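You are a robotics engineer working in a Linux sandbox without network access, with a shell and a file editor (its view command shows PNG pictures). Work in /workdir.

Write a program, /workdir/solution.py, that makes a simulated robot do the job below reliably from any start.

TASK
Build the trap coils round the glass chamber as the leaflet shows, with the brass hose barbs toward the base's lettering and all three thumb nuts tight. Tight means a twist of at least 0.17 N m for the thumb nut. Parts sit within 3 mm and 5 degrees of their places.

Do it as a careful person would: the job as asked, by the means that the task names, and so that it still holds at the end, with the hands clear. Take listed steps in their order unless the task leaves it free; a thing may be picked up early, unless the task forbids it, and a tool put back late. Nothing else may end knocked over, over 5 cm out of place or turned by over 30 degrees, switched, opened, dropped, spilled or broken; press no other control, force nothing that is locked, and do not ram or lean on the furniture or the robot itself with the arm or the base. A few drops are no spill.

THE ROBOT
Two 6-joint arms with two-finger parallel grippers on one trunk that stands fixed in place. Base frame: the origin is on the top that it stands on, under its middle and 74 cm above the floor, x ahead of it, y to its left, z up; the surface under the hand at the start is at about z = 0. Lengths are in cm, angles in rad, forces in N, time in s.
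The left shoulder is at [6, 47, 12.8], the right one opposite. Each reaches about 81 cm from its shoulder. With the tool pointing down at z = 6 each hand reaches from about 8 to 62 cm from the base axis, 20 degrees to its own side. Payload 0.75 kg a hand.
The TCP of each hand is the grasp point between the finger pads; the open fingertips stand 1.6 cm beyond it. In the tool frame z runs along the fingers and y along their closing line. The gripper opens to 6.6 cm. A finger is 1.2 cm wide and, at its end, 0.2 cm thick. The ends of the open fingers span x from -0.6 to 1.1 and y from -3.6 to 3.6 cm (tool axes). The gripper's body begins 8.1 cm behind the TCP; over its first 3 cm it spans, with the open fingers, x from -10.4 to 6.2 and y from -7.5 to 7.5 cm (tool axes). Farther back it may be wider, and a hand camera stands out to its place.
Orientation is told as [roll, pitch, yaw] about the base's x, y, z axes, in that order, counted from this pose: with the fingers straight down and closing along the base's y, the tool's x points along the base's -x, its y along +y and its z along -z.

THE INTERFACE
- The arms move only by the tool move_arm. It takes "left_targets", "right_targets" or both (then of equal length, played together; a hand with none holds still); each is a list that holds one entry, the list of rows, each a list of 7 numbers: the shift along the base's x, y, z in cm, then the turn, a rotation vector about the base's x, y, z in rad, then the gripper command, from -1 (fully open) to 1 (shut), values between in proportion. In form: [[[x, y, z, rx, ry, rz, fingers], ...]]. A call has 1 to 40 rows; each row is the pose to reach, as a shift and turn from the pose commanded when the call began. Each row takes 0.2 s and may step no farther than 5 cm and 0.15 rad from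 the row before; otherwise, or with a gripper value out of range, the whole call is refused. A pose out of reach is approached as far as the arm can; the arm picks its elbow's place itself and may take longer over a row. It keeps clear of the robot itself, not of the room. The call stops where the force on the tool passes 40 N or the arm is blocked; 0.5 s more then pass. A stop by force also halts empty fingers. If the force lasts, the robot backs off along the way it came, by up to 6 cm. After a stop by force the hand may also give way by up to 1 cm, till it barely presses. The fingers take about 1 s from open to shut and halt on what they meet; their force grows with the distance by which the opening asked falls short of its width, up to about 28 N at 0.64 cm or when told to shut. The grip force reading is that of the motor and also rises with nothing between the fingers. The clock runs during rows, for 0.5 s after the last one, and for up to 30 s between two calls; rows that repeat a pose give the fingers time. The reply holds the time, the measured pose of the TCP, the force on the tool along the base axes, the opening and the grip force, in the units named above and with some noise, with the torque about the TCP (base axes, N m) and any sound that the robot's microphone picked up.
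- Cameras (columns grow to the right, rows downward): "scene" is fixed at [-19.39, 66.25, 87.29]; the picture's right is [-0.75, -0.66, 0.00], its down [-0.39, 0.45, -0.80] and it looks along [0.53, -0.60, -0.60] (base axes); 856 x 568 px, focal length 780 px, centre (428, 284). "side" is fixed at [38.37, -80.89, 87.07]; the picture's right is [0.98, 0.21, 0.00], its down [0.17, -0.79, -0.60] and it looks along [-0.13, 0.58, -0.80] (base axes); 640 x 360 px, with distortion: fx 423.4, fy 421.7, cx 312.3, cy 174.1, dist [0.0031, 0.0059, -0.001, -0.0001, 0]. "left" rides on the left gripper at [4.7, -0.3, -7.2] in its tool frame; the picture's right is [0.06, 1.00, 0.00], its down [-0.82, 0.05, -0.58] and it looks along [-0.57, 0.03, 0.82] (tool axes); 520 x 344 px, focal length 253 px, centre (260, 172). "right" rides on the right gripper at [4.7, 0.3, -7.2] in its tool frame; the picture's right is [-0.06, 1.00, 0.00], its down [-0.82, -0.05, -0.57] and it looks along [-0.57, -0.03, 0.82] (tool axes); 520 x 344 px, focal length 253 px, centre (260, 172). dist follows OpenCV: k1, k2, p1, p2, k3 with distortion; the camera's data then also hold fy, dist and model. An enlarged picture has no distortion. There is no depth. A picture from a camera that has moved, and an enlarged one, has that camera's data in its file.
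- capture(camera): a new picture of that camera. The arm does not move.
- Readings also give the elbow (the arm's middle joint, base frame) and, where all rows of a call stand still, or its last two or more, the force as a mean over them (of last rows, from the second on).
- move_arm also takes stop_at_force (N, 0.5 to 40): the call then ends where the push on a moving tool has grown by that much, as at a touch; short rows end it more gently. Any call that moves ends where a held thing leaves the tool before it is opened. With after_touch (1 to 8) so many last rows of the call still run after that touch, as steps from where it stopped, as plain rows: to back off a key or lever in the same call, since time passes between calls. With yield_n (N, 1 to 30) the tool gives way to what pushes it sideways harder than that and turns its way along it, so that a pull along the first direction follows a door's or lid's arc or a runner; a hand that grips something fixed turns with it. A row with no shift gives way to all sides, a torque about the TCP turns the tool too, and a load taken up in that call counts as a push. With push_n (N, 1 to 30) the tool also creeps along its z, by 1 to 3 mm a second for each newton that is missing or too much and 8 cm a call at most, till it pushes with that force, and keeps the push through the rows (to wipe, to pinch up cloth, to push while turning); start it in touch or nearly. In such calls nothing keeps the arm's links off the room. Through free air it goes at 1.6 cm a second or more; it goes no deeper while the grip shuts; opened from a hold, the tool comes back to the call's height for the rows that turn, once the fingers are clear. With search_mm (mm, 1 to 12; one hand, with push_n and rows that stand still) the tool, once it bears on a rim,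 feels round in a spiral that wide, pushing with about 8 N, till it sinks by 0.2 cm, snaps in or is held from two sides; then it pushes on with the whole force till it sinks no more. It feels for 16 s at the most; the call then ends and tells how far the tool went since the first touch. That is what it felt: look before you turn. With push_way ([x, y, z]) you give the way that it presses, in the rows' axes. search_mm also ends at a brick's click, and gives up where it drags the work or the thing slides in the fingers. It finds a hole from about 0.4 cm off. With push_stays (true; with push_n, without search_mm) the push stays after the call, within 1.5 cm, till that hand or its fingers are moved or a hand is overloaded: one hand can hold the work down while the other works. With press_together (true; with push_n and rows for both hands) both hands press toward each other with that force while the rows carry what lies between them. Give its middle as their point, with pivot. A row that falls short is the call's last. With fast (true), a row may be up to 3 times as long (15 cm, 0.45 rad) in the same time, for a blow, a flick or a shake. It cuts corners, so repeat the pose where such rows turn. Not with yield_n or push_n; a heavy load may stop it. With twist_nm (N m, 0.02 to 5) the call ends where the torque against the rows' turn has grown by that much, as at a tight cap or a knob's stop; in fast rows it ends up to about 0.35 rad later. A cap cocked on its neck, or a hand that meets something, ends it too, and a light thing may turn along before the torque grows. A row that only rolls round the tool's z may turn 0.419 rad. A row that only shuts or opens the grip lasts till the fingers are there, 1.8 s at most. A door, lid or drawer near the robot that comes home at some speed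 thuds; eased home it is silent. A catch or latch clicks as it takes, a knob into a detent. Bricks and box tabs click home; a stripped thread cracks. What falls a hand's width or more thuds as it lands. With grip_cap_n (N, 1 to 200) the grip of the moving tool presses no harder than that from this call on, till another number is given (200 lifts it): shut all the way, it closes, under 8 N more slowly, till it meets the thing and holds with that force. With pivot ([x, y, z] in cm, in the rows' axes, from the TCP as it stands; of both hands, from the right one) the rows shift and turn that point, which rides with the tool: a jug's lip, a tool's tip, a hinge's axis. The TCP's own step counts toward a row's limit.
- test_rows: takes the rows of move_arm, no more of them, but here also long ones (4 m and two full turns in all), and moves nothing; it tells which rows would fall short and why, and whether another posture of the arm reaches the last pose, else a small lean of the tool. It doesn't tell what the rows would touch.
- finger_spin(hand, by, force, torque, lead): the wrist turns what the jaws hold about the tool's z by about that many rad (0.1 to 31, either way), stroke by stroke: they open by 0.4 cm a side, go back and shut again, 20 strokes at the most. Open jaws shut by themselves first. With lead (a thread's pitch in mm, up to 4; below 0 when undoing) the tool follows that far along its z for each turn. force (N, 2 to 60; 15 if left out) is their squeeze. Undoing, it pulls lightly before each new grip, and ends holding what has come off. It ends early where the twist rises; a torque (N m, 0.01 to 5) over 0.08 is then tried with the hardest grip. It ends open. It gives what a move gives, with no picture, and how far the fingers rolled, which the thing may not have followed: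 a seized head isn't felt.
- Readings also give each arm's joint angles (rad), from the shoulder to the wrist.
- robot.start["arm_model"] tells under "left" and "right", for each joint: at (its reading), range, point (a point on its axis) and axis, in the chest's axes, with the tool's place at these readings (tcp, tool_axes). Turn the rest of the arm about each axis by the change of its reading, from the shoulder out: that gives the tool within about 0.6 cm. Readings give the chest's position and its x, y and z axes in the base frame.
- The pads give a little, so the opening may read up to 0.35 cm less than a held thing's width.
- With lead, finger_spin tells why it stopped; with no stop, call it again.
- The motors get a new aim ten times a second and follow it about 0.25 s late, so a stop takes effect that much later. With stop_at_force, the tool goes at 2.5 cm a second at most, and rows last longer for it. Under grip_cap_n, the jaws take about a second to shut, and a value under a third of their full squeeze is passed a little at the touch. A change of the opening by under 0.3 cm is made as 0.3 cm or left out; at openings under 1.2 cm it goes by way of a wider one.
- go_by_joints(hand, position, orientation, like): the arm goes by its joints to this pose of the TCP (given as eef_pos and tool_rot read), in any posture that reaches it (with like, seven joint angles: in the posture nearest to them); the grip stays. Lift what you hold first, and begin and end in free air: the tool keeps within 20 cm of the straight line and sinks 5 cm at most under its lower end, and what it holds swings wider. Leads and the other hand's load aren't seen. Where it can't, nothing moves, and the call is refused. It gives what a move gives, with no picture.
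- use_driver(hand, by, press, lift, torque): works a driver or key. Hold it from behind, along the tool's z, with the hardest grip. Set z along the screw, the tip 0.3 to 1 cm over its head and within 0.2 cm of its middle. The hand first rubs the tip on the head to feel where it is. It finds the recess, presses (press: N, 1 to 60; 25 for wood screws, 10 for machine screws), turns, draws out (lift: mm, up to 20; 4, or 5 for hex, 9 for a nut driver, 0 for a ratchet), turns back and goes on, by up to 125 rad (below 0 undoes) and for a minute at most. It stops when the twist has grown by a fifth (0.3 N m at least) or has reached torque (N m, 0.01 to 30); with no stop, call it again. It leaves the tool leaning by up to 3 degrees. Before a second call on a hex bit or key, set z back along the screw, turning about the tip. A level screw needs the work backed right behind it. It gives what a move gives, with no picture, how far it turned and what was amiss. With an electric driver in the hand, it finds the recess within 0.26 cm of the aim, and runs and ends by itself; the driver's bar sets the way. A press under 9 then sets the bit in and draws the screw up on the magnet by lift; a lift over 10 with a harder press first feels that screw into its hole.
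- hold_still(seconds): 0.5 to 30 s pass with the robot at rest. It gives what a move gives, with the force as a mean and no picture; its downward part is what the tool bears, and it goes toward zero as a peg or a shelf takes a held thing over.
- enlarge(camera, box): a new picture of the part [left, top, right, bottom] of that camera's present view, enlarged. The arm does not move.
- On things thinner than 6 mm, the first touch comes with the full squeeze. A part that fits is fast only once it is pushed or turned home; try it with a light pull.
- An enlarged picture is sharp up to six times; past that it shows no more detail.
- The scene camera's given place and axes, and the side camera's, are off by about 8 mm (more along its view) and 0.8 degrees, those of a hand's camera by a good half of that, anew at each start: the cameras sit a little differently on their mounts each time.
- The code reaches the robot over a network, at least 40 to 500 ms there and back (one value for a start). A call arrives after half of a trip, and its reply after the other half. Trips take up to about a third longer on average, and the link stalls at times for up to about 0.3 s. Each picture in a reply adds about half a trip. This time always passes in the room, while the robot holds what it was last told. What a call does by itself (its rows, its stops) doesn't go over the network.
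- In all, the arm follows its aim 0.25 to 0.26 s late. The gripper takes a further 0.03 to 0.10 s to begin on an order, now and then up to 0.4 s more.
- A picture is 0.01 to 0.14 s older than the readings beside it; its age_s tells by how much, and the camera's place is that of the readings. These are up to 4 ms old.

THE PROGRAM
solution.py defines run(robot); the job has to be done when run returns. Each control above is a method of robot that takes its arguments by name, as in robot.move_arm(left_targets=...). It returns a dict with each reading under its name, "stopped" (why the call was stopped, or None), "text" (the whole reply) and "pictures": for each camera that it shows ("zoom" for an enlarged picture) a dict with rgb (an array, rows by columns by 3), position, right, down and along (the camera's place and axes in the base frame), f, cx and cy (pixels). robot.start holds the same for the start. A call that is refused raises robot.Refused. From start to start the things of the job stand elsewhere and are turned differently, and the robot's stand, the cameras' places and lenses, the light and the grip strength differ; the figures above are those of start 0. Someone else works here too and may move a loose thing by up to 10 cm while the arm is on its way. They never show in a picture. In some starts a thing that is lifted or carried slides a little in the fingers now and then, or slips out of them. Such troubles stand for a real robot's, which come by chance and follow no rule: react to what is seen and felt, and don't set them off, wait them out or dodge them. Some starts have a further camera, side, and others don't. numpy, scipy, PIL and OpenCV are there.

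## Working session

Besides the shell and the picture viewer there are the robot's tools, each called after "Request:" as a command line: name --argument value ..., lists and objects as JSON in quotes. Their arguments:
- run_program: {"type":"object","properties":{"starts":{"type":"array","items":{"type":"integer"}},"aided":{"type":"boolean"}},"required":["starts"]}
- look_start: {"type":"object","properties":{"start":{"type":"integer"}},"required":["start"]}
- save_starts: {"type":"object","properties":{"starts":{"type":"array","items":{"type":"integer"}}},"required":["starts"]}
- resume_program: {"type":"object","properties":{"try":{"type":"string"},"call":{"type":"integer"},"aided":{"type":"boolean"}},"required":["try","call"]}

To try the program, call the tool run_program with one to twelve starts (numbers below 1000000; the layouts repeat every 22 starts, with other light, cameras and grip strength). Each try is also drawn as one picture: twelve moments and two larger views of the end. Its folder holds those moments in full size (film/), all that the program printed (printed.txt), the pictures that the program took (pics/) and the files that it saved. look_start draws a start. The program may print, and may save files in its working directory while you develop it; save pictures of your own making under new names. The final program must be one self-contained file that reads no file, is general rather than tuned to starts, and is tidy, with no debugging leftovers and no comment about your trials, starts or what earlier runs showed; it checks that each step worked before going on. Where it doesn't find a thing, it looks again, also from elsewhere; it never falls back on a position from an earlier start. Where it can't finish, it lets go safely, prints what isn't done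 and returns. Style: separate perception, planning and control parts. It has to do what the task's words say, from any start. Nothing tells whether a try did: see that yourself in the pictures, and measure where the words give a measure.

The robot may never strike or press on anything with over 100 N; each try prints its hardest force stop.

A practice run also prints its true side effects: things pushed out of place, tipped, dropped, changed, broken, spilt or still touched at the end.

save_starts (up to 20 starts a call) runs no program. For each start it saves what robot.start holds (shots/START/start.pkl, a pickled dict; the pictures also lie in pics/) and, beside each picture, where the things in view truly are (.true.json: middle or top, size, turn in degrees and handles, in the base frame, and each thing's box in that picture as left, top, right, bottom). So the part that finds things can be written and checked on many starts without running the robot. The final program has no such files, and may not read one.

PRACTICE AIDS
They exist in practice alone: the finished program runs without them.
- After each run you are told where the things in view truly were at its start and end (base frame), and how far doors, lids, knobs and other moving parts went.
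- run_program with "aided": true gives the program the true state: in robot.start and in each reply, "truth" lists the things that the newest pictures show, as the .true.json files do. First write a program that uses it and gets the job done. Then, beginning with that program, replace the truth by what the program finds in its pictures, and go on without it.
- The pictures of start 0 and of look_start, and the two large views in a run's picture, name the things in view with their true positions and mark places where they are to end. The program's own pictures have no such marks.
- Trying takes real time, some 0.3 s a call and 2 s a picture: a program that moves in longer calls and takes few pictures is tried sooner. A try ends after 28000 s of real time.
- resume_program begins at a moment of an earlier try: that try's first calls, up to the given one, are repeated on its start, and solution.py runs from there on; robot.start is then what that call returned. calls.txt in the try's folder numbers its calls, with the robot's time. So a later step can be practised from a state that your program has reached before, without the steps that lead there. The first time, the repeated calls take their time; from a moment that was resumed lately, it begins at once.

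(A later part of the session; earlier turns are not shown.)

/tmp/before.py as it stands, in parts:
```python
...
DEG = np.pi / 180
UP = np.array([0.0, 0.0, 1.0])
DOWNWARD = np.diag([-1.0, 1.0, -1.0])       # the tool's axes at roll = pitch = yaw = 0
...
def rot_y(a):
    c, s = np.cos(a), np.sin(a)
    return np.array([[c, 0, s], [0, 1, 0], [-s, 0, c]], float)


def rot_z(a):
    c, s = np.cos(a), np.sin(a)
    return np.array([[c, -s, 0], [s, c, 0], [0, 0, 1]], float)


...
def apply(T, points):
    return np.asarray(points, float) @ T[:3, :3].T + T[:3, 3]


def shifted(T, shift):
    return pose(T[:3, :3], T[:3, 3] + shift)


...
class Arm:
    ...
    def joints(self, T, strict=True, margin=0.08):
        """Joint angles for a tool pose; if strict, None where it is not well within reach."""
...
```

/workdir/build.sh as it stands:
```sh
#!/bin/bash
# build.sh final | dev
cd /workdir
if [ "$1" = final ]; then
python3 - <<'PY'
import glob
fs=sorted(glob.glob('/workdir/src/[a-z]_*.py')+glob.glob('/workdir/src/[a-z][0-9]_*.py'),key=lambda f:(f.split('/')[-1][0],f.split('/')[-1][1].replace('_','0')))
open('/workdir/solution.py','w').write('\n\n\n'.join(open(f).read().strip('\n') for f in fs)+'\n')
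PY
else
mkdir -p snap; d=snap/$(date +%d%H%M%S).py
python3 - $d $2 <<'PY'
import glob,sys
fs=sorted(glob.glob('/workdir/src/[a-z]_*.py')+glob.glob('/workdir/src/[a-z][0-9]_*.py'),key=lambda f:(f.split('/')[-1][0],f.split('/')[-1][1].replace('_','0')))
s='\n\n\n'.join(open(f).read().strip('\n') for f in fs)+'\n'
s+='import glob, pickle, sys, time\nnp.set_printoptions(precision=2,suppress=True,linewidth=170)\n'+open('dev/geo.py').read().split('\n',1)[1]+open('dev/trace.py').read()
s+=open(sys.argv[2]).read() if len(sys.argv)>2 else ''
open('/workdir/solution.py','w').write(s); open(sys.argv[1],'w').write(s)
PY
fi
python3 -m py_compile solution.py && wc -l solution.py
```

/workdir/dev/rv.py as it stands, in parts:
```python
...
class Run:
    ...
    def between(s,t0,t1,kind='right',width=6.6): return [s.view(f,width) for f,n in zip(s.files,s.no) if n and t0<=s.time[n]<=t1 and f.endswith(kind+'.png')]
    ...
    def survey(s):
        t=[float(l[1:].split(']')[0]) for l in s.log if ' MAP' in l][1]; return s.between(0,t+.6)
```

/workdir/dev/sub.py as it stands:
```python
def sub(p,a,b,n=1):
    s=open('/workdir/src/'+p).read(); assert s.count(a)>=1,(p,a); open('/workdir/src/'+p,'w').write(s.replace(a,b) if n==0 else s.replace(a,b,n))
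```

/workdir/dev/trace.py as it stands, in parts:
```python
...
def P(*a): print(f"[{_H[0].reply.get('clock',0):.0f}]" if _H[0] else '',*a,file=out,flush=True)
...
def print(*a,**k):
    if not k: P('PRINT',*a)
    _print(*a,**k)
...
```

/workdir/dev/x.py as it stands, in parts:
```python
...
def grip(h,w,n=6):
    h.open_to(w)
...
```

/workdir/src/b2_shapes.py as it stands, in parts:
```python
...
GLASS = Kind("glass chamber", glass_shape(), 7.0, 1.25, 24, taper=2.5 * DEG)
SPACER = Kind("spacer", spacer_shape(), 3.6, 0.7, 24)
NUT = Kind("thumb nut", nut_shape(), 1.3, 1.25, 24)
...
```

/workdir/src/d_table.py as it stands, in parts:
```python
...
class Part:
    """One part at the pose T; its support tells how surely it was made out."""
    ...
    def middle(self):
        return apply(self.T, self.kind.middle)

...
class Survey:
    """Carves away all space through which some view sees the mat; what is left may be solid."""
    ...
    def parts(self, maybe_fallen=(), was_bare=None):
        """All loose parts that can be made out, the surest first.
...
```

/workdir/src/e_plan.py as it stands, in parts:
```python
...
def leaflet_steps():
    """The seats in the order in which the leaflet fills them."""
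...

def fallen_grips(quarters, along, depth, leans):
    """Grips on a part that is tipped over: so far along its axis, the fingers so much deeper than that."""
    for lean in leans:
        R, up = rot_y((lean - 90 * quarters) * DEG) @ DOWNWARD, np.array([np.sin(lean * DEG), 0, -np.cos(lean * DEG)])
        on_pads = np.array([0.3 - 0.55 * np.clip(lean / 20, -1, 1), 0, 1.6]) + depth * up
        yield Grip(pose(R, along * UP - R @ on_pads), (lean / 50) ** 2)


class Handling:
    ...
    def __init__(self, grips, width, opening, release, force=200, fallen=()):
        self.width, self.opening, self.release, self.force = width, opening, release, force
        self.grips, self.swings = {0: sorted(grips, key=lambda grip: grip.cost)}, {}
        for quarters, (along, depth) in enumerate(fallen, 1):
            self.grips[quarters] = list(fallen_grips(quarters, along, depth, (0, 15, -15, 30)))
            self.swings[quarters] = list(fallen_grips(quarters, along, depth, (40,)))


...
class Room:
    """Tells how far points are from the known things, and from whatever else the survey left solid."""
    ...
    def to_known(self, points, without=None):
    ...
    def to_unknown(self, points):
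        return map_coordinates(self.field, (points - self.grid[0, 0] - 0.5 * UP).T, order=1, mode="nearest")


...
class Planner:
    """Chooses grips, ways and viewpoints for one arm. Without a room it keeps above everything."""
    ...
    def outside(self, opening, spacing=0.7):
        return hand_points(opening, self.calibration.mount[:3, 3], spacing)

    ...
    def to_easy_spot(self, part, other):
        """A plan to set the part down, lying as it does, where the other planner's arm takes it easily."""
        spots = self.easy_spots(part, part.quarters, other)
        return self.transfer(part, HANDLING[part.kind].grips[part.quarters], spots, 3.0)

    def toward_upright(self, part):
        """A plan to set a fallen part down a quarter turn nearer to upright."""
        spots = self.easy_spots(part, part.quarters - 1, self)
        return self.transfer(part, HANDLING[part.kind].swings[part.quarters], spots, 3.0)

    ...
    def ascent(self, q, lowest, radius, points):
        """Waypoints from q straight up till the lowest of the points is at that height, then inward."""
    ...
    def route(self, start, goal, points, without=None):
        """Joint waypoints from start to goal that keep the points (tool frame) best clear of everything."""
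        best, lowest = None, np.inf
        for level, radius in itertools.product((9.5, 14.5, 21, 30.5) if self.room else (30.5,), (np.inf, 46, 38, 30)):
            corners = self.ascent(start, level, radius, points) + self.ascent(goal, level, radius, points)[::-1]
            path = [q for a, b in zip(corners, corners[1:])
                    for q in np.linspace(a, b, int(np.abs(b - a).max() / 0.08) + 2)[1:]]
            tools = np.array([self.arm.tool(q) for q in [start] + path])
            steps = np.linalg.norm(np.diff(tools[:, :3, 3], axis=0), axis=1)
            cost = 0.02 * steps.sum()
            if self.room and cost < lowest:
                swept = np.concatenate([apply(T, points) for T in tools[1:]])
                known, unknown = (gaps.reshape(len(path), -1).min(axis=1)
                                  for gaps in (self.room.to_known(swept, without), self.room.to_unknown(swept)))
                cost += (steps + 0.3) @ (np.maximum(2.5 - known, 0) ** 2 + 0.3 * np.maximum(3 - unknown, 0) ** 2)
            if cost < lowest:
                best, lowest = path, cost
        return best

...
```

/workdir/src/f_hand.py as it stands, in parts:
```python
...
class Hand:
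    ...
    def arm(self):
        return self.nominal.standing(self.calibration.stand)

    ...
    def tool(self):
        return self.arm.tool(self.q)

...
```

Request:
run_program --starts '[3,19,27,33,36,37]' --aided true

```text
start 3: the program ran to its end; ended at 890 s after 526 calls; force stops 0; side effects: none; picture: runs/031_start3/film.png
truly, at the start (base frame, cm): cooling plate middle [12.9, -13.3, 0.5], turned -53.0 degrees; magnet coil middle [42.3, -4.6, 0.9], turned -104.0 degrees; cooling plate middle [24.6, -37.3, 0.5], turned -80.0 degrees; magnet coil middle [45.0, -35.1, 0.9], turned -94.0 degrees; glass trap chamber middle [49.0, -51.0, 3.5], turned 60.0 degrees; spacer middle [29.2, 3.4, 1.8], turned 13.0 degrees; spacer middle [52.2, 6.1, 1.8], turned -154.0 degrees; spacer middle [37.2, 16.8, 1.8], turned -121.0 degrees; thumb nut middle [45.1, -26.3, 0.7], turned -87.0 degrees; thumb nut middle [34.8, -48.3, 0.7], turned 163.0 degrees; thumb nut middle [22.6, -48.5, 0.7], turned -170.0 degrees; narrow shield tube middle [45.8, 50.3, 4.5], turned -90.0 degrees; heater sleeve middle [35.8, 47.8, 2.9], turned -90.0 degrees; wide shield lid middle [28.8, 57.3, 0.8], turned -90.0 degrees; leaflet middle [62.2, 35.3, 13.3], turned -90.0 degrees; swab tube middle [31.3, -66.0, 4.9], turned -90.0 degrees
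truly, at the end (base frame, cm): cooling plate middle [34.8, -18.7, 1.5], turned -90.0 degrees; magnet coil middle [35.8, -18.8, 2.9], turned -90.0 degrees; cooling plate middle [24.6, -37.3, 0.5], turned -80.0 degrees; magnet coil middle [45.0, -35.1, 0.9], turned -94.0 degrees; glass trap chamber middle [46.2, -53.9, 1.2], turned -178.0 degrees; spacer middle [29.2, 3.4, 1.8], turned 13.0 degrees; spacer middle [52.2, 6.1, 1.8], turned -154.0 degrees; spacer middle [37.2, 16.8, 1.8], turned -121.0 degrees; thumb nut middle [45.1, -26.3, 0.7], turned -87.0 degrees; thumb nut middle [34.8, -48.3, 0.7], turned 163.0 degrees; thumb nut middle [22.6, -48.5, 0.7], turned -170.0 degrees; narrow shield tube middle [45.8, 50.3, 4.5], turned -90.0 degrees; heater sleeve middle [35.8, 47.8, 2.9], turned -90.0 degrees; swab tube middle [31.3, -66.0, 4.9], turned -90.0 degrees; leaflet middle [62.2, 35.3, 13.3], turned -90.0 degrees; wide shield lid middle [28.8, 57.3, 0.8], turned -90.0 degrees
glass chamber: injected drop
glass chamber: no glass chamber is to be seen on the table
glass chamber: no glass chamber is to be seen on the table
glass chamber: no glass chamber is to be seen on the table
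glass chamber: no glass chamber is to be seen on the table
glass chamber: no glass chamber is to be seen on the table
glass chamber: no glass chamber is to be seen on the table
glass chamber: no glass chamber is to be seen on the table
glass chamber: no glass chamber is to be seen on the table
Stopping: the glass chamber could not be placed
Not done: place the glass chamber; place the spacer 1; place the spacer 2; place the spacer 3; place the upper coil; place the upper cooling plate; place the thumb nut 1; place the thumb nut 2; place the thumb nut 3; tighten thumb nut 1; tighten thumb nut 2; tighten thumb nut 3

start 19: the program ran to its end; ended at 898 s after 428 calls; force stops 0; side effects: none; picture: runs/031_start19/film.png
truly, at the start (base frame, cm): cooling plate middle [30.1, -0.1, 0.5], turned -91.0 degrees; magnet coil middle [45.7, -3.2, 0.9], turned -88.0 degrees; cooling plate middle [11.8, -20.5, 0.5], turned -56.0 degrees; magnet coil middle [61.1, -51.1, 0.9], turned -128.0 degrees; glass trap chamber middle [21.9, -52.5, 3.5], turned 65.0 degrees; spacer middle [32.4, -10.8, 1.8], turned -66.0 degrees; spacer middle [31.1, 13.9, 1.8], turned 136.0 degrees; spacer middle [11.5, 0.2, 1.8], turned 52.0 degrees; thumb nut middle [38.1, -33.2, 0.7], turned 178.0 degrees; thumb nut middle [31.5, -41.2, 0.7], turned -174.0 degrees; thumb nut middle [46.1, -43.2, 0.7], turned 105.0 degrees; narrow shield tube middle [45.8, 50.3, 4.5], turned -90.0 degrees; heater sleeve middle [35.8, 47.8, 2.9], turned -90.0 degrees; wide shield lid middle [28.8, 57.2, 0.8], turned -90.0 degrees; leaflet middle [62.2, 35.3, 13.3], turned -90.0 degrees; copper solenoid middle [36.8, 21.8, 3.8], turned -90.0 degrees
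truly, at the end (base frame, cm): cooling plate middle [30.1, -0.1, 0.5], turned -91.0 degrees; magnet coil middle [35.8, -18.8, 2.9], turned -90.0 degrees; cooling plate middle [34.9, -18.8, 1.5], turned -90.0 degrees; magnet coil middle [61.1, -51.1, 0.9], turned -128.0 degrees; glass trap chamber middle [22.7, -55.3, 1.2], turned -2.0 degrees; spacer middle [32.4, -10.8, 1.8], turned -66.0 degrees; spacer middle [31.1, 13.9, 1.8], turned 136.0 degrees; spacer middle [11.5, 0.2, 1.8], turned 52.0 degrees; thumb nut middle [38.1, -33.2, 0.7], turned 178.0 degrees; thumb nut middle [31.5, -41.2, 0.7], turned -174.0 degrees; thumb nut middle [46.1, -43.2, 0.7], turned 105.0 degrees; narrow shield tube middle [45.8, 50.3, 4.5], turned -90.0 degrees; heater sleeve middle [35.8, 47.8, 2.9], turned -90.0 degrees; wide shield lid middle [28.8, 57.2, 0.8], turned -90.0 degrees; leaflet middle [62.2, 35.3, 13.3], turned -90.0 degrees; swab tube middle [31.3, -66.0, 4.9], turned -90.0 degrees
glass chamber: injected drop
glass chamber: no glass chamber is to be seen on the table
glass chamber: no glass chamber is to be seen on the table
glass chamber: no glass chamber is to be seen on the table
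glass chamber: no glass chamber is to be seen on the table
glass chamber: no glass chamber is to be seen on the table
glass chamber: no glass chamber is to be seen on the table
glass chamber: no glass chamber is to be seen on the table
glass chamber: no glass chamber is to be seen on the table
Stopping: the glass chamber could not be placed
Not done: place the glass chamber; place the spacer 1; place the spacer 2; place the spacer 3; place the upper coil; place the upper cooling plate; place the thumb nut 1; place the thumb nut 2; place the thumb nut 3; tighten thumb nut 1; tighten thumb nut 2; tighten thumb nut 3

start 27: the program ran to its end; ended at 1310 s after 796 calls; force stops 0; side effects: none; picture: runs/031_start27/film.png
truly, at the start (base frame, cm): cooling plate middle [19.5, -2.6, 0.5], turned -134.0 degrees; magnet coil middle [39.7, -3.3, 0.9], turned 70.0 degrees; cooling plate middle [23.3, -42.6, 0.5], turned 178.0 degrees; magnet coil middle [39.4, -39.8, 0.9], turned -91.0 degrees; glass trap chamber middle [25.1, -29.9, 3.5], turned 11.0 degrees; spacer middle [24.4, -13.9, 1.8], turned -83.0 degrees; spacer middle [30.1, 3.5, 1.8], turned 10.0 degrees; spacer middle [10.8, 8.5, 1.8], turned 71.0 degrees; thumb nut middle [14.2, -26.8, 0.7], turned -156.0 degrees; thumb nut middle [48.1, -16.9, 0.7], turned -92.0 degrees; thumb nut middle [50.0, -44.9, 0.7], turned -3.0 degrees; narrow shield tube middle [45.8, 50.3, 4.5], turned -90.0 degrees; heater sleeve middle [35.8, 47.8, 2.9], turned -90.0 degrees; wide shield lid middle [28.8, 57.3, 0.8], turned -90.0 degrees; leaflet middle [62.2, 35.3, 13.3], turned -90.0 degrees; copper solenoid middle [36.8, 21.8, 3.8], turned -90.0 degrees
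truly, at the end (base frame, cm): cooling plate middle [34.8, -18.7, 1.5], turned -90.0 degrees; magnet coil middle [34.3, -19.6, 8.3], turned 150.0 degrees; cooling plate middle [34.9, -18.7, 9.7], turned -90.0 degrees; magnet coil middle [35.8, -18.7, 2.9], turned -90.0 degrees; glass trap chamber middle [34.8, -18.7, 4.5], turned -1.0 degrees; spacer middle [32.2, -23.2, 5.6], turned -21.0 degrees; spacer middle [32.2, -14.3, 5.6], turned -7.0 degrees; spacer middle [40.0, -18.7, 5.6], turned 22.0 degrees; thumb nut middle [32.2, -23.2, 11.4], turned -18.0 degrees; thumb nut middle [32.2, -14.2, 11.4], turned -148.0 degrees; thumb nut middle [40.0, -18.7, 11.4], turned -155.0 degrees; narrow shield tube middle [45.8, 50.3, 4.5], turned -90.0 degrees; heater sleeve middle [35.8, 47.8, 2.9], turned -90.0 degrees; swab tube middle [31.3, -66.0, 4.9], turned -90.0 degrees; leaflet middle [62.2, 35.3, 13.3], turned -90.0 degrees; wide shield lid middle [28.8, 57.3, 0.8], turned -90.0 degrees
glass chamber: injected drop
spacer 1: injected drop
thumb nut 1: injected drop
thumb nut 1: twist 0.00 N m
thumb nut 2: twist 0.00 N m
thumb nut 3: twist 0.00 N m
Not done: tighten thumb nut 1; tighten thumb nut 2; tighten thumb nut 3

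start 33: the program ran to its end; ended at 1888 s after 1176 calls; force stops 3, the hardest at 62 N; side effects: none; picture: runs/031_start33/film.png
truly, at the start (base frame, cm): cooling plate middle [25.0, 1.9, 0.5], turned -45.0 degrees; magnet coil middle [15.8, -14.7, 0.9], turned -156.0 degrees; cooling plate middle [16.9, -32.4, 0.5], turned -52.0 degrees; magnet coil middle [39.4, -55.0, 0.9], turned 146.0 degrees; glass trap chamber middle [46.3, -8.7, 3.5], turned 64.0 degrees; spacer middle [36.5, -4.6, 1.8], turned 129.0 degrees; spacer middle [39.5, -10.0, 1.8], turned 137.0 degrees; spacer middle [48.1, -18.5, 1.8], turned -97.0 degrees; thumb nut middle [46.7, -29.6, 0.7], turned 110.0 degrees; thumb nut middle [47.7, -35.0, 0.7], turned -65.0 degrees; thumb nut middle [39.3, -35.9, 0.7], turned 49.0 degrees; narrow shield tube middle [45.8, 50.3, 4.5], turned -90.0 degrees; heater sleeve middle [35.8, 47.8, 2.9], turned -90.0 degrees; wide shield lid middle [28.8, 57.3, 0.8], turned -90.0 degrees; leaflet middle [62.2, 35.3, 13.3], turned -90.0 degrees; copper solenoid middle [36.8, 21.8, 3.8], turned -90.0 degrees
truly, at the end (base frame, cm): cooling plate middle [34.8, -18.7, 1.5], turned -90.0 degrees; magnet coil middle [34.3, -19.6, 2.9], turned 150.0 degrees; cooling plate middle [34.8, -18.7, 9.7], turned -90.0 degrees; magnet coil middle [34.3, -19.6, 8.3], turned 150.0 degrees; glass trap chamber middle [34.8, -18.7, 4.5], turned 71.0 degrees; spacer middle [40.1, -18.7, 5.6], turned 113.0 degrees; spacer middle [32.2, -23.2, 5.6], turned -24.0 degrees; spacer middle [32.2, -14.2, 5.6], turned 158.0 degrees; thumb nut middle [40.0, -18.7, 11.4], turned -10.0 degrees; thumb nut middle [32.2, -14.2, 11.4], turned 175.0 degrees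; thumb nut middle [32.2, -23.2, 11.4], turned -143.0 degrees; narrow shield tube middle [45.8, 50.3, 4.5], turned -90.0 degrees; heater sleeve middle [35.8, 47.8, 2.9], turned -90.0 degrees; leaflet middle [62.2, 35.3, 13.3], turned -90.0 degrees; wide shield lid middle [28.8, 57.3, 0.8], turned -90.0 degrees; swab tube middle [31.3, -66.0, 4.9], turned -90.0 degrees
glass chamber: injected drop
glass chamber: stopped in row 20 (right hand): the force on the tool passed its limit at 49 N (the readings are from after the stop); the commanded pose is now the measured one
glass chamber: stopped in row 19 (right hand): the force on the tool passed its limit at 62 N (the readings are from after the stop); the commanded pose is now the measured one
glass chamber: the right arm has fallen short of its aim
glass chamber: the right arm has fallen short of its aim
spacer 1: injected drop
spacer 2: stopped in row 7 (right hand): the force on the tool passed its limit at 55 N (the readings are from after the stop); the commanded pose is now the measured one
thumb nut 1: the thumb nut is not where it was seen
thumb nut 1: injected drop
thumb nut 3: the thumb nut lies the other way up
thumb nut 1: twist 0.00 N m
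thumb nut 2: twist 0.00 N m
thumb nut 3: twist 0.00 N m
Not done: tighten thumb nut 1; tighten thumb nut 2; tighten thumb nut 3

start 36: the program ran to its end; ended at 1411 s after 930 calls; force stops 0; side effects: none; picture: runs/031_start36/film.png
truly, at the start (base frame, cm): cooling plate middle [19.9, -2.1, 0.5], turned 15.0 degrees; magnet coil middle [42.2, -1.6, 0.9], turned 93.0 degrees; cooling plate middle [20.7, -29.6, 0.5], turned -131.0 degrees; magnet coil middle [43.6, -47.2, 0.9], turned -149.0 degrees; glass trap chamber middle [54.4, -46.7, 3.5], turned 46.0 degrees; spacer middle [18.9, -13.8, 1.8], turned -58.0 degrees; spacer middle [34.1, 8.6, 1.8], turned -124.0 degrees; spacer middle [26.9, 13.6, 1.8], turned 93.0 degrees; thumb nut middle [39.0, -35.4, 0.7], turned -148.0 degrees; thumb nut middle [22.9, -49.7, 0.7], turned 123.0 degrees; thumb nut middle [19.8, -44.7, 0.7], turned -76.0 degrees; heater sleeve middle [35.8, 47.8, 2.9], turned -90.0 degrees; narrow shield tube middle [45.8, 50.3, 4.5], turned -90.0 degrees; wide shield lid middle [28.8, 57.3, 0.8], turned -90.0 degrees; vapour cell middle [27.3, 22.8, 2.5], turned -90.0 degrees; copper solenoid middle [36.8, 21.8, 3.8], turned -90.0 degrees
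truly, at the end (base frame, cm): cooling plate middle [34.9, -18.8, 1.5], turned -90.0 degrees; magnet coil middle [34.3, -17.9, 8.3], turned 30.0 degrees; cooling plate middle [34.8, -18.8, 9.7], turned -90.0 degrees; magnet coil middle [35.8, -18.7, 2.9], turned -90.0 degrees; glass trap chamber middle [34.8, -18.7, 4.5], turned 152.0 degrees; spacer middle [32.2, -23.3, 5.6], turned 25.0 degrees; spacer middle [40.1, -18.7, 5.6], turned -139.0 degrees; spacer middle [32.2, -14.3, 5.6], turned 65.0 degrees; thumb nut middle [32.2, -23.2, 11.4], turned -105.0 degrees; thumb nut middle [32.2, -14.2, 11.4], turned 122.0 degrees; thumb nut middle [40.0, -18.7, 11.4], turned 13.0 degrees; heater sleeve middle [35.8, 47.8, 2.9], turned -90.0 degrees; narrow shield tube middle [45.8, 50.3, 4.5], turned -90.0 degrees; wide shield lid middle [28.8, 57.3, 0.8], turned -90.0 degrees; swab tube middle [31.3, -66.0, 4.9], turned -90.0 degrees; lens brush middle [23.8, -66.0, 5.2], turned -90.0 degrees
glass chamber: injected drop
spacer 1: injected drop
thumb nut 1: injected drop
thumb nut 1: the thumb nut lies the other way up
thumb nut 1: twist 0.00 N m
thumb nut 2: twist 0.00 N m
thumb nut 3: twist 0.00 N m
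Not done: tighten thumb nut 1; tighten thumb nut 2; tighten thumb nut 3

start 37: the program ran to its end; ended at 960 s after 424 calls; force stops 0; side effects: none; picture: runs/031_start37/film.png
truly, at the start (base frame, cm): cooling plate middle [17.0, -4.5, 0.5], turned -58.0 degrees; magnet coil middle [36.5, 2.9, 0.9], turned -107.0 degrees; cooling plate middle [9.4, -22.8, 0.5], turned -32.0 degrees; magnet coil middle [37.2, -38.7, 0.9], turned 169.0 degrees; glass trap chamber middle [45.4, -27.7, 3.5], turned 1.0 degrees; spacer middle [41.6, -11.0, 1.8], turned -1.0 degrees; spacer middle [19.4, 11.3, 1.8], turned -142.0 degrees; spacer middle [53.3, 1.3, 1.8], turned -144.0 degrees; thumb nut middle [50.2, -52.1, 0.7], turned -76.0 degrees; thumb nut middle [26.4, -42.1, 0.7], turned 55.0 degrees; thumb nut middle [35.2, -48.0, 0.7], turned 27.0 degrees; heater sleeve middle [35.8, 47.8, 2.9], turned -90.0 degrees; narrow shield tube middle [45.8, 50.3, 4.5], turned -90.0 degrees; wide shield lid middle [28.8, 57.3, 0.8], turned -90.0 degrees; vapour cell middle [27.3, 22.8, 2.5], turned -90.0 degrees; copper solenoid middle [36.8, 21.8, 3.8], turned -90.0 degrees
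truly, at the end (base frame, cm): cooling plate middle [34.9, -18.7, 1.5], turned -90.0 degrees; magnet coil middle [35.8, -18.7, 2.9], turned -90.0 degrees; cooling plate middle [9.4, -22.8, 0.5], turned -32.0 degrees; magnet coil middle [37.2, -38.7, 0.9], turned 169.0 degrees; glass trap chamber middle [47.0, -27.4, 1.2], turned -112.0 degrees; spacer middle [41.6, -11.0, 1.8], turned -1.0 degrees; spacer middle [19.4, 11.3, 1.8], turned -142.0 degrees; spacer middle [53.3, 1.3, 1.8], turned -144.0 degrees; thumb nut middle [50.2, -52.1, 0.7], turned -76.0 degrees; thumb nut middle [26.4, -42.1, 0.7], turned 55.0 degrees; thumb nut middle [35.2, -48.0, 0.7], turned 27.0 degrees; heater sleeve middle [35.8, 47.8, 2.9], turned -90.0 degrees; narrow shield tube middle [45.8, 50.3, 4.5], turned -90.0 degrees; wide shield lid middle [28.8, 57.3, 0.8], turned -90.0 degrees; swab tube middle [31.3, -66.0, 4.9], turned -90.0 degrees; lens brush middle [23.8, -66.0, 5.2], turned -90.0 degrees
glass chamber: injected drop
glass chamber: there is no free way to take a glass chamber
glass chamber: there is no free way to take a glass chamber
glass chamber: there is no free way to take a glass chamber
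glass chamber: there is no free way to take a glass chamber
glass chamber: there is no free way to take a glass chamber
glass chamber: there is no free way to take a glass chamber
glass chamber: there is no free way to take a glass chamber
glass chamber: there is no free way to take a glass chamber
Stopping: the glass chamber could not be placed
Not done: place the glass chamber; place the spacer 1; place the spacer 2; place the spacer 3; place the upper coil; place the upper cooling plate; place the thumb nut 1; place the thumb nut 2; place the thumb nut 3; tighten thumb nut 1; tighten thumb nut 2; tighten thumb nut 3
```

```bash
cd /workdir; ./build.sh final >/dev/null; sed -n '/injected/,$p' runs/031_start33/out.txt | grep -v "settle\|sight\|slide miss\|push miss" | cut -c1-260 | head -75
```

```text
[280] PRINT glass chamber: injected drop
[280] BACK_OFF left
[282] BACK_OFF right
[298]   stacked 0.33 197 [-0.12 -0.17  1.14] z 2.14 tilt 0.9 d16
[298] LOOK_ROUND right
[356] MAP spa0.94[ 2. 14.] coo0.90[-18. -14.] thu0.88[  5. -17.] thu0.87[ 13. -16.] coi0.85[  5. -35.] spa0.84[13.  0.] thu0.83[ 12. -11.] spa0.76[5. 9.] gla0.58[ 6. 10.]/92
[356] TAKE right glass chamber [ 5.51 10.02] cost 3.28 lean -13 part in tool [ 5.65  0.   -0.45] q [ 46.  53.  56. -10.  62.  50.] end [ -8.5  -23.     1.29] tests 0 0
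[371]   STOP stopped in row 20 (right hand): the force on the tool passed its limit at 49 N (the readin [-3.12 -2.91 12.71] [0.0, -0.2, 4.2]
[371] PRINT glass chamber: stopped in row 20 (right hand): the force on the tool passed its limit at 49 N (the readings are from after the stop); the commanded pose is now the measured one
[371] BACK_OFF left
[371] BACK_OFF right
[377]   travel short [-1.62 -1.49  0.24] [-0.07  0.47 -0.68] clock: 376.8 left_eef_pos: [39.6, 46.86, 31.59] left_tool_rot: [0.0, 0.021, 0.002] left_contact_force: [0.4, -0.3, 0.6] left_moment: [0.02, 0.01, 0.02
[382]   stacked 0.40 180 [-0.09 -0.18  0.26] z 1.26 tilt 0.8 d17
[382] LOOK_ROUND right
[440] MAP spa0.94[ 2. 14.] spa0.91[13.  0.] coo0.91[-18. -14.] thu0.88[  5. -17.] thu0.85[ 12. -11.] thu0.85[ 13. -16.] coi0.82[  5. -35.] spa0.74[5. 9.] gla0.58[ 6. 10.]/92
[440] TAKE right glass chamber [5.55 9.91] cost 3.46 lean -13 part in tool [ 5.65  0.   -0.45] q [46. 53. 56. -9. 62. 48.] end [ -8.5  -23.     1.29] tests 0 0
[455]   STOP stopped in row 19 (right hand): the force on the tool passed its limit at 62 N (the readin [-3.18 -2.9  12.77] [0.9, -0.7, 4.8]
[455] PRINT glass chamber: stopped in row 19 (right hand): the force on the tool passed its limit at 62 N (the readings are from after the stop); the commanded pose is now the measured one
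[455] BACK_OFF left
[455] BACK_OFF right
[461]   travel short [-1.95 -1.68  0.36] [-0.03  0.44 -0.7 ] clock: 461.3 left_eef_pos: [39.58, 46.87, 31.61] left_tool_rot: [0.0, 0.021, 0.0] left_contact_force: [0.3, 0.5, -0.4] left_moment: [0.0, 0.01, 0.02] 
[467]   stacked 0.34 197 [-0.12 -0.19  1.49] z 2.49 tilt 1.1 d18
[467] LOOK_ROUND right
[525] MAP spa0.94[13.  0.] coo0.91[-18. -14.] thu0.87[  5. -17.] spa0.86[ 2. 14.] thu0.84[ 12. -11.] coi0.84[  5. -35.] thu0.80[ 13. -16.] spa0.74[5. 9.] gla0.54[12. 10.]/92
[525] TAKE right glass chamber [12.29 10.17] cost 0.23 lean 2 part in tool [5.6 0.  0.9] q [  46.   51.   59.   -1.   68. -134.] end [ -8.5  -23.     1.29] tests 0 0
[546]   locate 0.78 141 [12.3  10.11  1.32] moved [ 0.01 -0.07] -0.5 tilt 92 low 0.04 d19
[549]   locate 0.89 131 [12.3  10.11  1.31] moved [-0. -0.] -0.0 tilt 92 low 0.03 d20
[563]   held 0.84 119 [ 0.14 -0.59 -0.  ] [0.06 0.02 0.  ] at [12.41 10.1   4.78] tilt 91.9 w 1.91 d21
[563] SET_DOWN right
[575]   held 0.89 119 [-0.1  -0.39  0.  ] [ 0.05 -0.01  0.01] at [ -8.47 -22.89   3.25] tilt 92.1 w 1.91 d22
[584]   TRUTH [('glass ', array([ -5.7, -22.6,   1.5]), 92)] believed [ -4.9  -22.87   1.13] 92
[587]   locate 0.69 170 [ -8.42 -22.89   1.32] moved [-0.03 -0.  ] 0.0 tilt 92 low 0.04 d23
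[587] TAKE right glass chamber [ -8.42 -22.89] cost 0.92 lean 42 part in tool [4.26 0.   4.47] q [ 7. 39. 94.  5. 89.  5.] end [-24.   3.   0.] tests 0 0
[592]   locate 0.52 205 [ -8.23 -22.91   1.28] moved [ 0.19 -0.02] -0.0 tilt 93 low -0.01 d24
[595]   locate 0.53 202 [ -8.25 -22.92   1.33] moved [-0.02 -0.01] 0.0 tilt 92 low 0.04 d25
[607]   held 0.68 139 [ 0.59  6.39 -0.03] [-0.28  0.03 -0.28] at [ -8.35 -22.9    5.54] tilt 99.0 w 1.9 d26
[607] SET_DOWN right
[615] PRINT glass chamber: the right arm has fallen short of its aim
[615] BACK_OFF left
[615] BACK_OFF right
[615] SET_DOWN right
[622]   held 0.73 135 [ 0.11  0.34 -0.  ] [-0.03  0.01 -0.  ] at [ -8.74 -23.03   3.44] tilt 92.7 w 1.9 d27
[631]   TRUTH [('glass ', array([ -5.8, -22.6,   1.6]), 93)] believed [ -5.02 -22.91   1.14] 92
[634]   locate 0.70 172 [ -8.44 -22.95   1.32] moved [ 0.08 -0.  ] 0.4 tilt 92 low 0.03 d28
[646]   stacked 0.32 180 [-0.17 -0.07  0.58] z 1.58 tilt 1.5 d29
[646] LOOK_ROUND right
[704] MAP spa0.95[5. 9.] spa0.94[ 2. 14.] spa0.91[13.  0.] coo0.89[-18. -14.] thu0.88[  5. -17.] thu0.86[ 13. -16.] coi0.85[  5. -35.] thu0.81[ 12. -11.] gla0.71[ -8. -23.]/92
[704] TAKE right glass chamber [ -8.45 -22.95] cost 1.13 lean 42 part in tool [4.26 0.   4.47] q [ 7. 39. 94.  5. 89.  5.] end [-24.   3.   0.] tests 0 0
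[719]   locate 0.52 205 [ -8.26 -22.96   1.3 ] moved [ 0.19 -0.01] 0.0 tilt 93 low 0.01 d30
[722]   locate 0.55 202 [ -8.3  -22.96   1.33] moved [-0.04  0.  ] -0.0 tilt 92 low 0.04 d31
[733]   held 0.69 135 [-0.16  7.01 -0.01] [-0.32 -0.04 -0.27] at [ -8.33 -23.04   5.61] tilt 99.5 w 1.9 d32
[733] SET_DOWN right
[740] PRINT glass chamber: the right arm has fallen short of its aim
[740] BACK_OFF left
[740] BACK_OFF right
[740] SET_DOWN right
[746]   held 0.74 133 [0.12 0.05 1.68] [-0.03  0.01  0.  ] at [ -8.25 -24.71   3.43] tilt 92.5 w 1.9 d33
[756]   TRUTH [('glass ', array([ -5.7, -22.4,   1.6]), 93)] believed [ -4.99 -22.72   1.14] 92
[760]   locate 0.76 170 [ -7.96 -24.38   1.33] moved [0.05 0.09] -0.3 tilt 92 low 0.04 d34
[771]   stacked 0.30 189 [-0.07 -0.07  0.15] z 1.15 tilt 0.2 d35
[771] LOOK_ROUND right
[829] MAP spa0.93[5. 9.] coo0.91[-18. -14.] spa0.89[ 2. 14.] spa0.87[13.  0.] thu0.87[  5. -17.] thu0.85[ 13. -16.] thu0.84[ 12. -11.] coi0.83[  5. -35.] gla0.71[ -8. -24.]/92
[829] TAKE right glass chamber [ -7.92 -24.31] cost 1.08 lean 42 part in tool [4.26 0.   4.47] q [19. 39. 94. -7. 89. -8.] end [-24.   3.   0.] tests 0 0
[845]   locate 0.53 205 [ -7.78 -24.28   1.31] moved [0.15 0.04] 0.3 tilt 93 low 0.02 d36
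[848]   locate 0.52 202 [ -7.81 -24.32   1.32] moved [-0.03 -0.04] -0.0 tilt 93 low 0.04 d37
[857]   held 0.67 144 [ 0.4   5.61 -0.  ] [-0.31  0.01 -0.26] at [ -7.79 -24.39   5.45] tilt 98.0 w 1.9 d38
[857] SET_DOWN right
[868]   held 0.69 154 [ 0.22 -1.5   0.  ] [-0.01  0.01  0.05] at [-23.82   2.94   1.94] tilt 1.2 w 1.9 d39
[878]   TRUTH [('glass ', array([-25. ,   3. ,   3.6]), 0)] believed [-23.93   2.98   3.5 ] 0
[884]   locate 0.84 197 [-23.94   2.96   0.06] moved [-0.01 -0.02] 0.0 tilt 0 low 0.06 d40
[884] TAKE right glass chamber [-23.94   2.96] cost 0.09 lean 0 part in tool [0.2 0.  6.9] q [ 79.  12. 110.   0.  58.   4.] end [0.   0.   1.05] tests 0 0
[887]   locate 0.82 200 [-23.9    2.96   0.05] moved [ 0.04 -0.  ] -0.0 tilt 0 low 0.05 d41
[890]   locate 0.86 200 [-23.94   2.93   0.06] moved [-0.03 -0.03] 0.0 tilt 0 low 0.06 d42
[902]   held 0.85 158 [ 0.82  0.22 -0.02] [-0.14  0.04  0.08] at [-23.88   2.83   4.1 ] tilt 0.5 w 1.9 d43
[902] ENTER right
```

```bash
cd /workdir && for s in 3 19 37; do echo "== $s"; grep "TRUTH\|MAP" runs/031_start$s/out.txt | cut -c1-260 | sed -n '3,6p'; done; cat dev/fall2.py
```

```text
== 3
[279] TRUTH [('glass ', array([ 12.2, -35.7,   1.2]), 93)]
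[353] MAP thu0.92[  0. -30.] coo0.88[-10. -19.] thu0.82[-12. -30.] coi0.81[  9. -16.] thu0.80[10. -8.] spa0.76[-5. 22.] spa0.74[17. 25.] spa0.61[ 2. 36.]
[428] MAP thu0.89[ -0. -30.] coo0.88[-10. -19.] spa0.86[-6. 22.] coi0.85[  9. -16.] thu0.84[-12. -30.] thu0.82[10. -8.] spa0.70[ 2. 36.] spa0.70[17. 25.]
[503] MAP thu0.91[  0. -30.] coo0.88[-10. -19.] coi0.84[  9. -16.] thu0.83[10. -8.] thu0.82[-12. -30.] spa0.78[17. 25.] spa0.76[-6. 22.] spa0.58[ 2. 36.]
== 19
[278] TRUTH [('glass ', array([-12. , -37. ,   1.6]), 93)]
[354] MAP spa0.87[-23.  19.] thu0.86[ 11. -24.] thu0.85[ -3. -22.] thu0.82[  3. -14.] coo0.81[-5. 19.] spa0.77[-2.  8.] coi0.73[ 26. -32.] spa0.73[-4. 33.]
[432] MAP spa0.89[-4. 33.] thu0.89[  3. -14.] spa0.88[-23.  19.] thu0.87[ 11. -24.] thu0.85[ -3. -22.] coo0.82[-5. 19.] coi0.74[ 26. -32.] spa0.68[-2.  8.]
[508] MAP thu0.87[ -3. -22.] thu0.87[ 11. -24.] spa0.82[-23.  19.] thu0.81[  3. -14.] coo0.80[-5. 19.] coi0.76[ 26. -32.] spa0.76[-4. 33.] spa0.74[-2.  8.]
== 37
[304] TRUTH [('glass ', array([12.6, -8.4,  1. ]), 93)]
[384] MAP thu0.89[  0. -29.] thu0.88[ -8. -23.] thu0.88[ 15. -33.] coi0.87[  3. -19.] coo0.86[-25.  -4.] spa0.86[18. 20.] spa0.84[-15.  30.] gla0.78[ 9. -9.]/92 spa0.77[7. 8.]
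[465] MAP coo0.91[-25.  -4.] thu0.87[ 15. -33.] coi0.87[  3. -19.] thu0.87[ -8. -23.] thu0.85[  0. -29.] spa0.84[7. 8.] spa0.81[-15.  30.] spa0.78[18. 20.] gla0.76[ 9. -9.]/92
[546] MAP spa0.90[18. 20.] thu0.90[  0. -29.] coi0.88[  3. -19.] coo0.88[-25.  -4.] thu0.86[ -8. -23.] thu0.86[ 15. -33.] spa0.84[7. 8.] spa0.80[-15.  30.] gla0.75[ 9. -9.]/92 spa0.57[38. 17.]/90
exec(open('/workdir/dev/rv.py').read())
from multiprocessing import Pool
def one(name):
    r=Run(name); vs=r.survey(); S=Survey(vs); room=Room(S,S.parts(),[]); out=[]
    tl=[float(l[1:].split(']')[0]) for l in r.log if 'LOOK_ROUND right' in l][1:]; tm=[float(l[1:].split(']')[0]) for l in r.log if ' MAP' in l]
    for t0 in tl[:int(sys.argv[1])]:
        t1=min(t for t in tm if t>t0); vs=r.between(t0+1,t1+.6)[-14:]
        ps=Survey(vs).parts((SPACER,NUT,GLASS),room.is_bare)
        out.append(f'{name[1:]} {t0:.0f} '+' '.join(f'{p.kind.name[:3]}{p.support:.2f}{p.middle[:2].round()}/{tilt_of(p.T)/DEG:.0f}' for p in ps if tilt_of(p.T)>DEG or p.support<.65))
    return '\n'.join(out)
for x in Pool(2).map(one,[d.split('/')[-1] for p in sys.argv[2:] for d in sorted(glob.glob(f'/workdir/runs/{p}*'))]): print(x)
```

```bash
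cd /workdir && sed -n '/spacer 1: injected/,/spacer 2: stopped/p' runs/031_start33/out.txt | grep -v "settle\|sight\|slide miss\|push miss" | cut -c1-230 | tail -14; cat > dev/route1.py <<'PY'
exec(open('/workdir/dev/rv.py').read())
r=Run('031_start33'); vs0=r.survey(); S0=Survey(vs0); room0=Room(S0,S0.parts(),[])
vs=r.between(299,356.6)[-14:]; S=Survey(vs); ps=S.parts((SPACER,NUT,GLASS),room0.is_bare)
print([(p.kind.name[:3],p.middle.round(1),round(p.support,2)) for p in ps])
placed=[Part(s.kind,s.T) for s in leaflet_steps()[:2]]
room=Room(S,ps,placed); P=Planner(r.cal,room,lambda p:True)
start=vs[-1].read+r.cal.offsets
goal=P.arm.joints(shifted(P.arm.tool(np.array([46,53,56,-10,62,50])*DEG),7*UP))
print(P.arm.tool(start)[:3,3],P.arm.tool(goal)[:3,3],P.shoulder)
points=P.outside(3.6,2.0)
for level, radius in itertools.product((9.5, 14.5, 21, 30.5), (np.inf, 46, 38, 30)):
    corners = P.ascent(start, level, radius, points) + P.ascent(goal, level, radius, points)[::-1]
    path = [q for a, b in zip(corners, corners[1:]) for q in np.linspace(a, b, int(np.abs(b - a).max() / 0.08) + 2)[1:]]
    tools = np.array([P.arm.tool(q) for q in [start] + path]); steps = np.linalg.norm(np.diff(tools[:, :3, 3], axis=0), axis=1)
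    swept = np.concatenate([apply(T, points) for T in tools[1:]])
    known, unknown = (g.reshape(len(path), -1).min(axis=1) for g in (room.to_known(swept), room.to_unknown(swept)))
    print(level,radius,f'len {0.02*steps.sum():.1f} known {(steps+.3)@np.maximum(2.5-known,0)**2:.1f} min {known.min():.1f} unknown {(steps+.3)@(.3*np.maximum(3-unknown,0)**2):.1f} min {unknown.min():.1f} maxstep {steps.max():.1f}')
h=(room.field<0).sum(axis=2); im=cv2.applyColorMap((h*8).astype(np.uint8),cv2.COLORMAP_JET); h0=(room0.field<0).sum(axis=2); im0=cv2.applyColorMap((h0*8).astype(np.uint8),cv2.COLORMAP_JET)
cv2.imwrite('/tmp/h.png',cv2.resize(np.hstack([im0[40:140,30:150],im[40:140,30:150]])[::-1],None,fx=4,fy=4,interpolation=cv2.INTER_NEAREST))
PY
python3 dev/route1.py
```

```text
[968] LOOK_ROUND right
[1027] MAP spa0.95[ 2. 14.] coo0.89[-18. -14.] thu0.88[  5. -17.] spa0.88[13.  0.] coi0.84[  5. -35.] thu0.84[ 13. -16.] thu0.83[ 12. -11.] spa0.71[37. 25.]/90 spa0.66[7. 9.]/90
[1027] TAKE right spacer [ 1.72 14.2 ] cost 0.12 lean 0 part in tool [0.2 0.  3.4] q [53. 52. 54.  0. 74. -7.] end [5.2  0.   3.85] tests 0 0
[1043]   locate 0.99 178 [ 1.71 14.15  0.09] moved [-0.01 -0.05] -0.0 tilt 0 low 0.09 d51
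[1045]   locate 0.98 180 [ 1.71 14.17  0.1 ] moved [0.01 0.02] -0.0 tilt 0 low 0.10 d52
[1059]   held 0.99 82 [0.   0.59 0.  ] [-0.03 -0.04 -0.05] at [ 1.79 14.12  3.66] tilt 0.7 w 1.21 d53
[1059] ENTER right
[1064]   held 0.94 80 [ 0.09 -0.55 -0.  ] [0.   0.   0.06] at [ 5.2   0.12 13.33] tilt 0.5 w 1.21 d54
[1070]   held 0.96 82 [-0.05  0.51 -0.01] [ 0.02 -0.   -0.07] at [ 5.29  0.12 11.09] tilt 0.2 w 1.21 d55
[1083]   stacked 0.90 164 [0.04 0.03 0.14] z 3.94 tilt 0.2 d56
[1083] CK 656 spacer 2
[1083] TAKE right spacer [13.29  0.28] cost 3.12 lean 12 part in tool [-0.31  0.    3.41] q [  38.   46.   67.  -12.   64. -107.] end [-2.6   4.5   3.85] tests 0 0
[1088]   STOP stopped in row 7 (right hand): the force on the tool passed its limit at 55 N (the reading [-0.66 -4.86 13.02] [-0.3, -1.7, -1.5]
[1088] PRINT spacer 2: stopped in row 7 (right hand): the force on the tool passed its limit at 55 N (the readings are from after the stop); the commanded pose is now the measured one
[('spa', array([ 1.7, 14.2,  1.8]), np.float64(0.94)), ('coo', array([-17.9, -13.6,   0.5]), np.float64(0.9)), ('thu', array([  4.5, -17.2,   0.6]), np.float64(0.88)), ('thu', array([ 12.9, -16.2,   0.6]), np.float64(0.87)), ('coi', array([  5.2, -35.4,   0.9]), np.float64(0.85)), ('spa', array([13.3,  0.3,  1.8]), np.float64(0.84)), ('thu', array([ 11.9, -10.8,   0.6]), np.float64(0.83)), ('spa', array([4.7, 8.8, 1.8]), np.float64(0.76)), ('gla', array([ 9. , 10. ,  1.1]), np.float64(0.58))]
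[  5.05 -18.36  33.51] [11.09 10.39  9.29] [-29.62 -28.21   0.  ]
9.5 inf len 0.8 known 0.0 min 4.0 unknown 155.9 min -3.1 maxstep 4.1
9.5 46 len 0.9 known 30.8 min -0.0 unknown 46.9 min -1.8 maxstep 2.9
9.5 38 len 1.0 known 32.0 min 0.1 unknown 40.8 min -1.8 maxstep 2.5
9.5 30 len 1.2 known 21.1 min 0.3 unknown 41.1 min -1.8 maxstep 2.3
14.5 inf len 0.8 known 0.0 min 4.0 unknown 104.7 min -1.8 maxstep 3.8
14.5 46 len 0.9 known 0.0 min 3.3 unknown 81.7 min -1.8 maxstep 3.3
14.5 38 len 1.0 known 0.0 min 2.8 unknown 81.8 min -1.8 maxstep 2.6
14.5 30 len 1.3 known 0.0 min 4.0 unknown 82.2 min -1.8 maxstep 2.3
21 inf len 0.9 known 0.0 min 4.0 unknown 77.9 min -1.8 maxstep 3.1
21 46 len 1.0 known 0.0 min 4.0 unknown 77.9 min -1.8 maxstep 2.7
21 38 len 1.0 known 0.0 min 4.0 unknown 77.9 min -1.8 maxstep 2.2
21 30 len 1.3 known 0.0 min 4.0 unknown 77.9 min -1.8 maxstep 2.2
30.5 inf len 1.0 known 0.0 min 4.0 unknown 78.0 min -1.8 maxstep 2.4
30.5 46 len 1.0 known 0.0 min 4.0 unknown 78.0 min -1.8 maxstep 2.2
30.5 38 len 1.1 known 0.0 min 4.0 unknown 78.0 min -1.8 maxstep 2.2
30.5 30 len 1.3 known 0.0 min 4.0 unknown 78.0 min -1.8 maxstep 2.2
```

View /tmp/h.png

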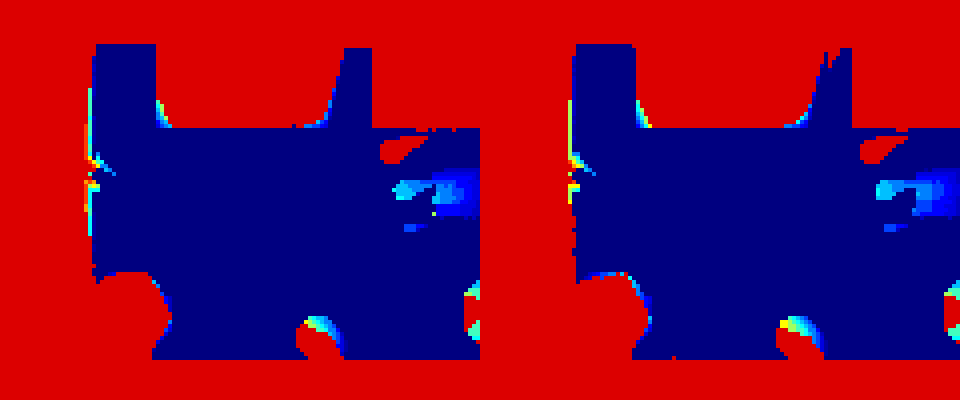

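```bash
cd /workdir && python3 - <<'PY'
exec(open('dev/sub.py').read())
f='e_plan.py'
sub(f,"int(np.abs(b - a).max() / 0.08) + 2)[1:]]","int(np.abs(b - a).max() / 0.06) + 2)[1:]]")
sub(f,"""                cost += (steps + 0.3) @ (np.maximum(2.5 - known, 0) ** 2 + 0.3 * np.maximum(3 - unknown, 0) ** 2)
""","""                nearness = np.maximum(2.5 - known, 0) ** 2 + 0.3 * np.maximum(3 - unknown, 0) ** 2
                touching = 60 * np.maximum(1.4 - known, 0) ** 2     # far worse than space that is merely unseen
                cost += (steps + 0.3) @ (nearness + touching)
""")
sub(f,'''def fallen_grips(quarters, along, depth, leans):
    """Grips on a part that is tipped over: so far along its axis, the fingers so much deeper than that."""
    for lean in leans:
        R, up = rot_y((lean - 90 * quarters) * DEG) @ DOWNWARD, np.array([np.sin(lean * DEG), 0, -np.cos(lean * DEG)])
''','''def fallen_grips(quarters, along, depth, leans, yaws=(0,)):
    """Grips on a part that is tipped over: so far along its axis, the fingers so much deeper than that."""
    for lean, yaw in itertools.product(leans, yaws):
        R = rot_y(-90 * quarters * DEG) @ rot_z(yaw * DEG) @ rot_y(lean * DEG) @ DOWNWARD
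        up = np.array([np.sin(lean * DEG), 0, -np.cos(lean * DEG)])
''')
sub(f,"""            self.grips[quarters] = list(fallen_grips(quarters, along, depth, (0, 15, -15, 30)))
""","""            self.grips[quarters] = list(fallen_grips(quarters, along, depth, (0, 15, -15, 30), (0, 180)))
""")
PY
./build.sh final && cat > dev/route2.py <<'PY'
exec(open('/workdir/dev/rv.py').read())
import time
def room_at(r,t0,t1,n):
    vs0=r.survey(); S0=Survey(vs0); room0=Room(S0,S0.parts(),[])
    vs=r.between(t0,t1)[-14:]; S=Survey(vs); ps=S.parts((SPACER,NUT,GLASS),room0.is_bare)
    room=Room(S,ps,[Part(s.kind,s.T) for s in leaflet_steps()[:n]]); return vs,ps,room,Planner(r.cal,room,lambda p:True)
r=Run('031_start33'); vs,ps,room,P=room_at(r,299,356.6,2)
start=vs[-1].read+r.cal.offsets
goal=P.arm.joints(shifted(P.arm.tool(np.array([46,53,56,-10,62,50])*DEG),7*UP)); points=P.outside(3.6,2.0)
t=time.time(); path=P.route(start,goal,points); print('route s',time.time()-t,'min known',min(room.to_known(apply(P.arm.tool(q),P.outside(3.6))).min() for q in path))
r=Run('031_start37'); vs,ps,room,P=room_at(r,320,384.6,2)
g=[p for p in ps if p.kind is GLASS][0]; print(g.T[:3,3],g.T[:3,2])
for name,pl in(('swing',P.toward_upright(g)),('move',P.to_easy_spot(g,P))):
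    print(name,pl and (round(pl.cost,2),(pl.start@pl.grip.T)[:3].round(2),pl.end[:3,3]))
PY
python3 dev/route2.py
```

```text
2163 solution.py
route s 0.1277165412902832 min known 4.0
[ 8.74 -8.62  1.29] [ 1.   -0.02 -0.04]
swing None
move (np.float64(3.91), array([[ 0.89, -0.02,  0.46, 13.49],
       [-0.02, -1.  , -0.01, -8.74],
       [ 0.46,  0.  , -0.89,  1.9 ]]), array([-15.97,  13.75,   1.29]))
```

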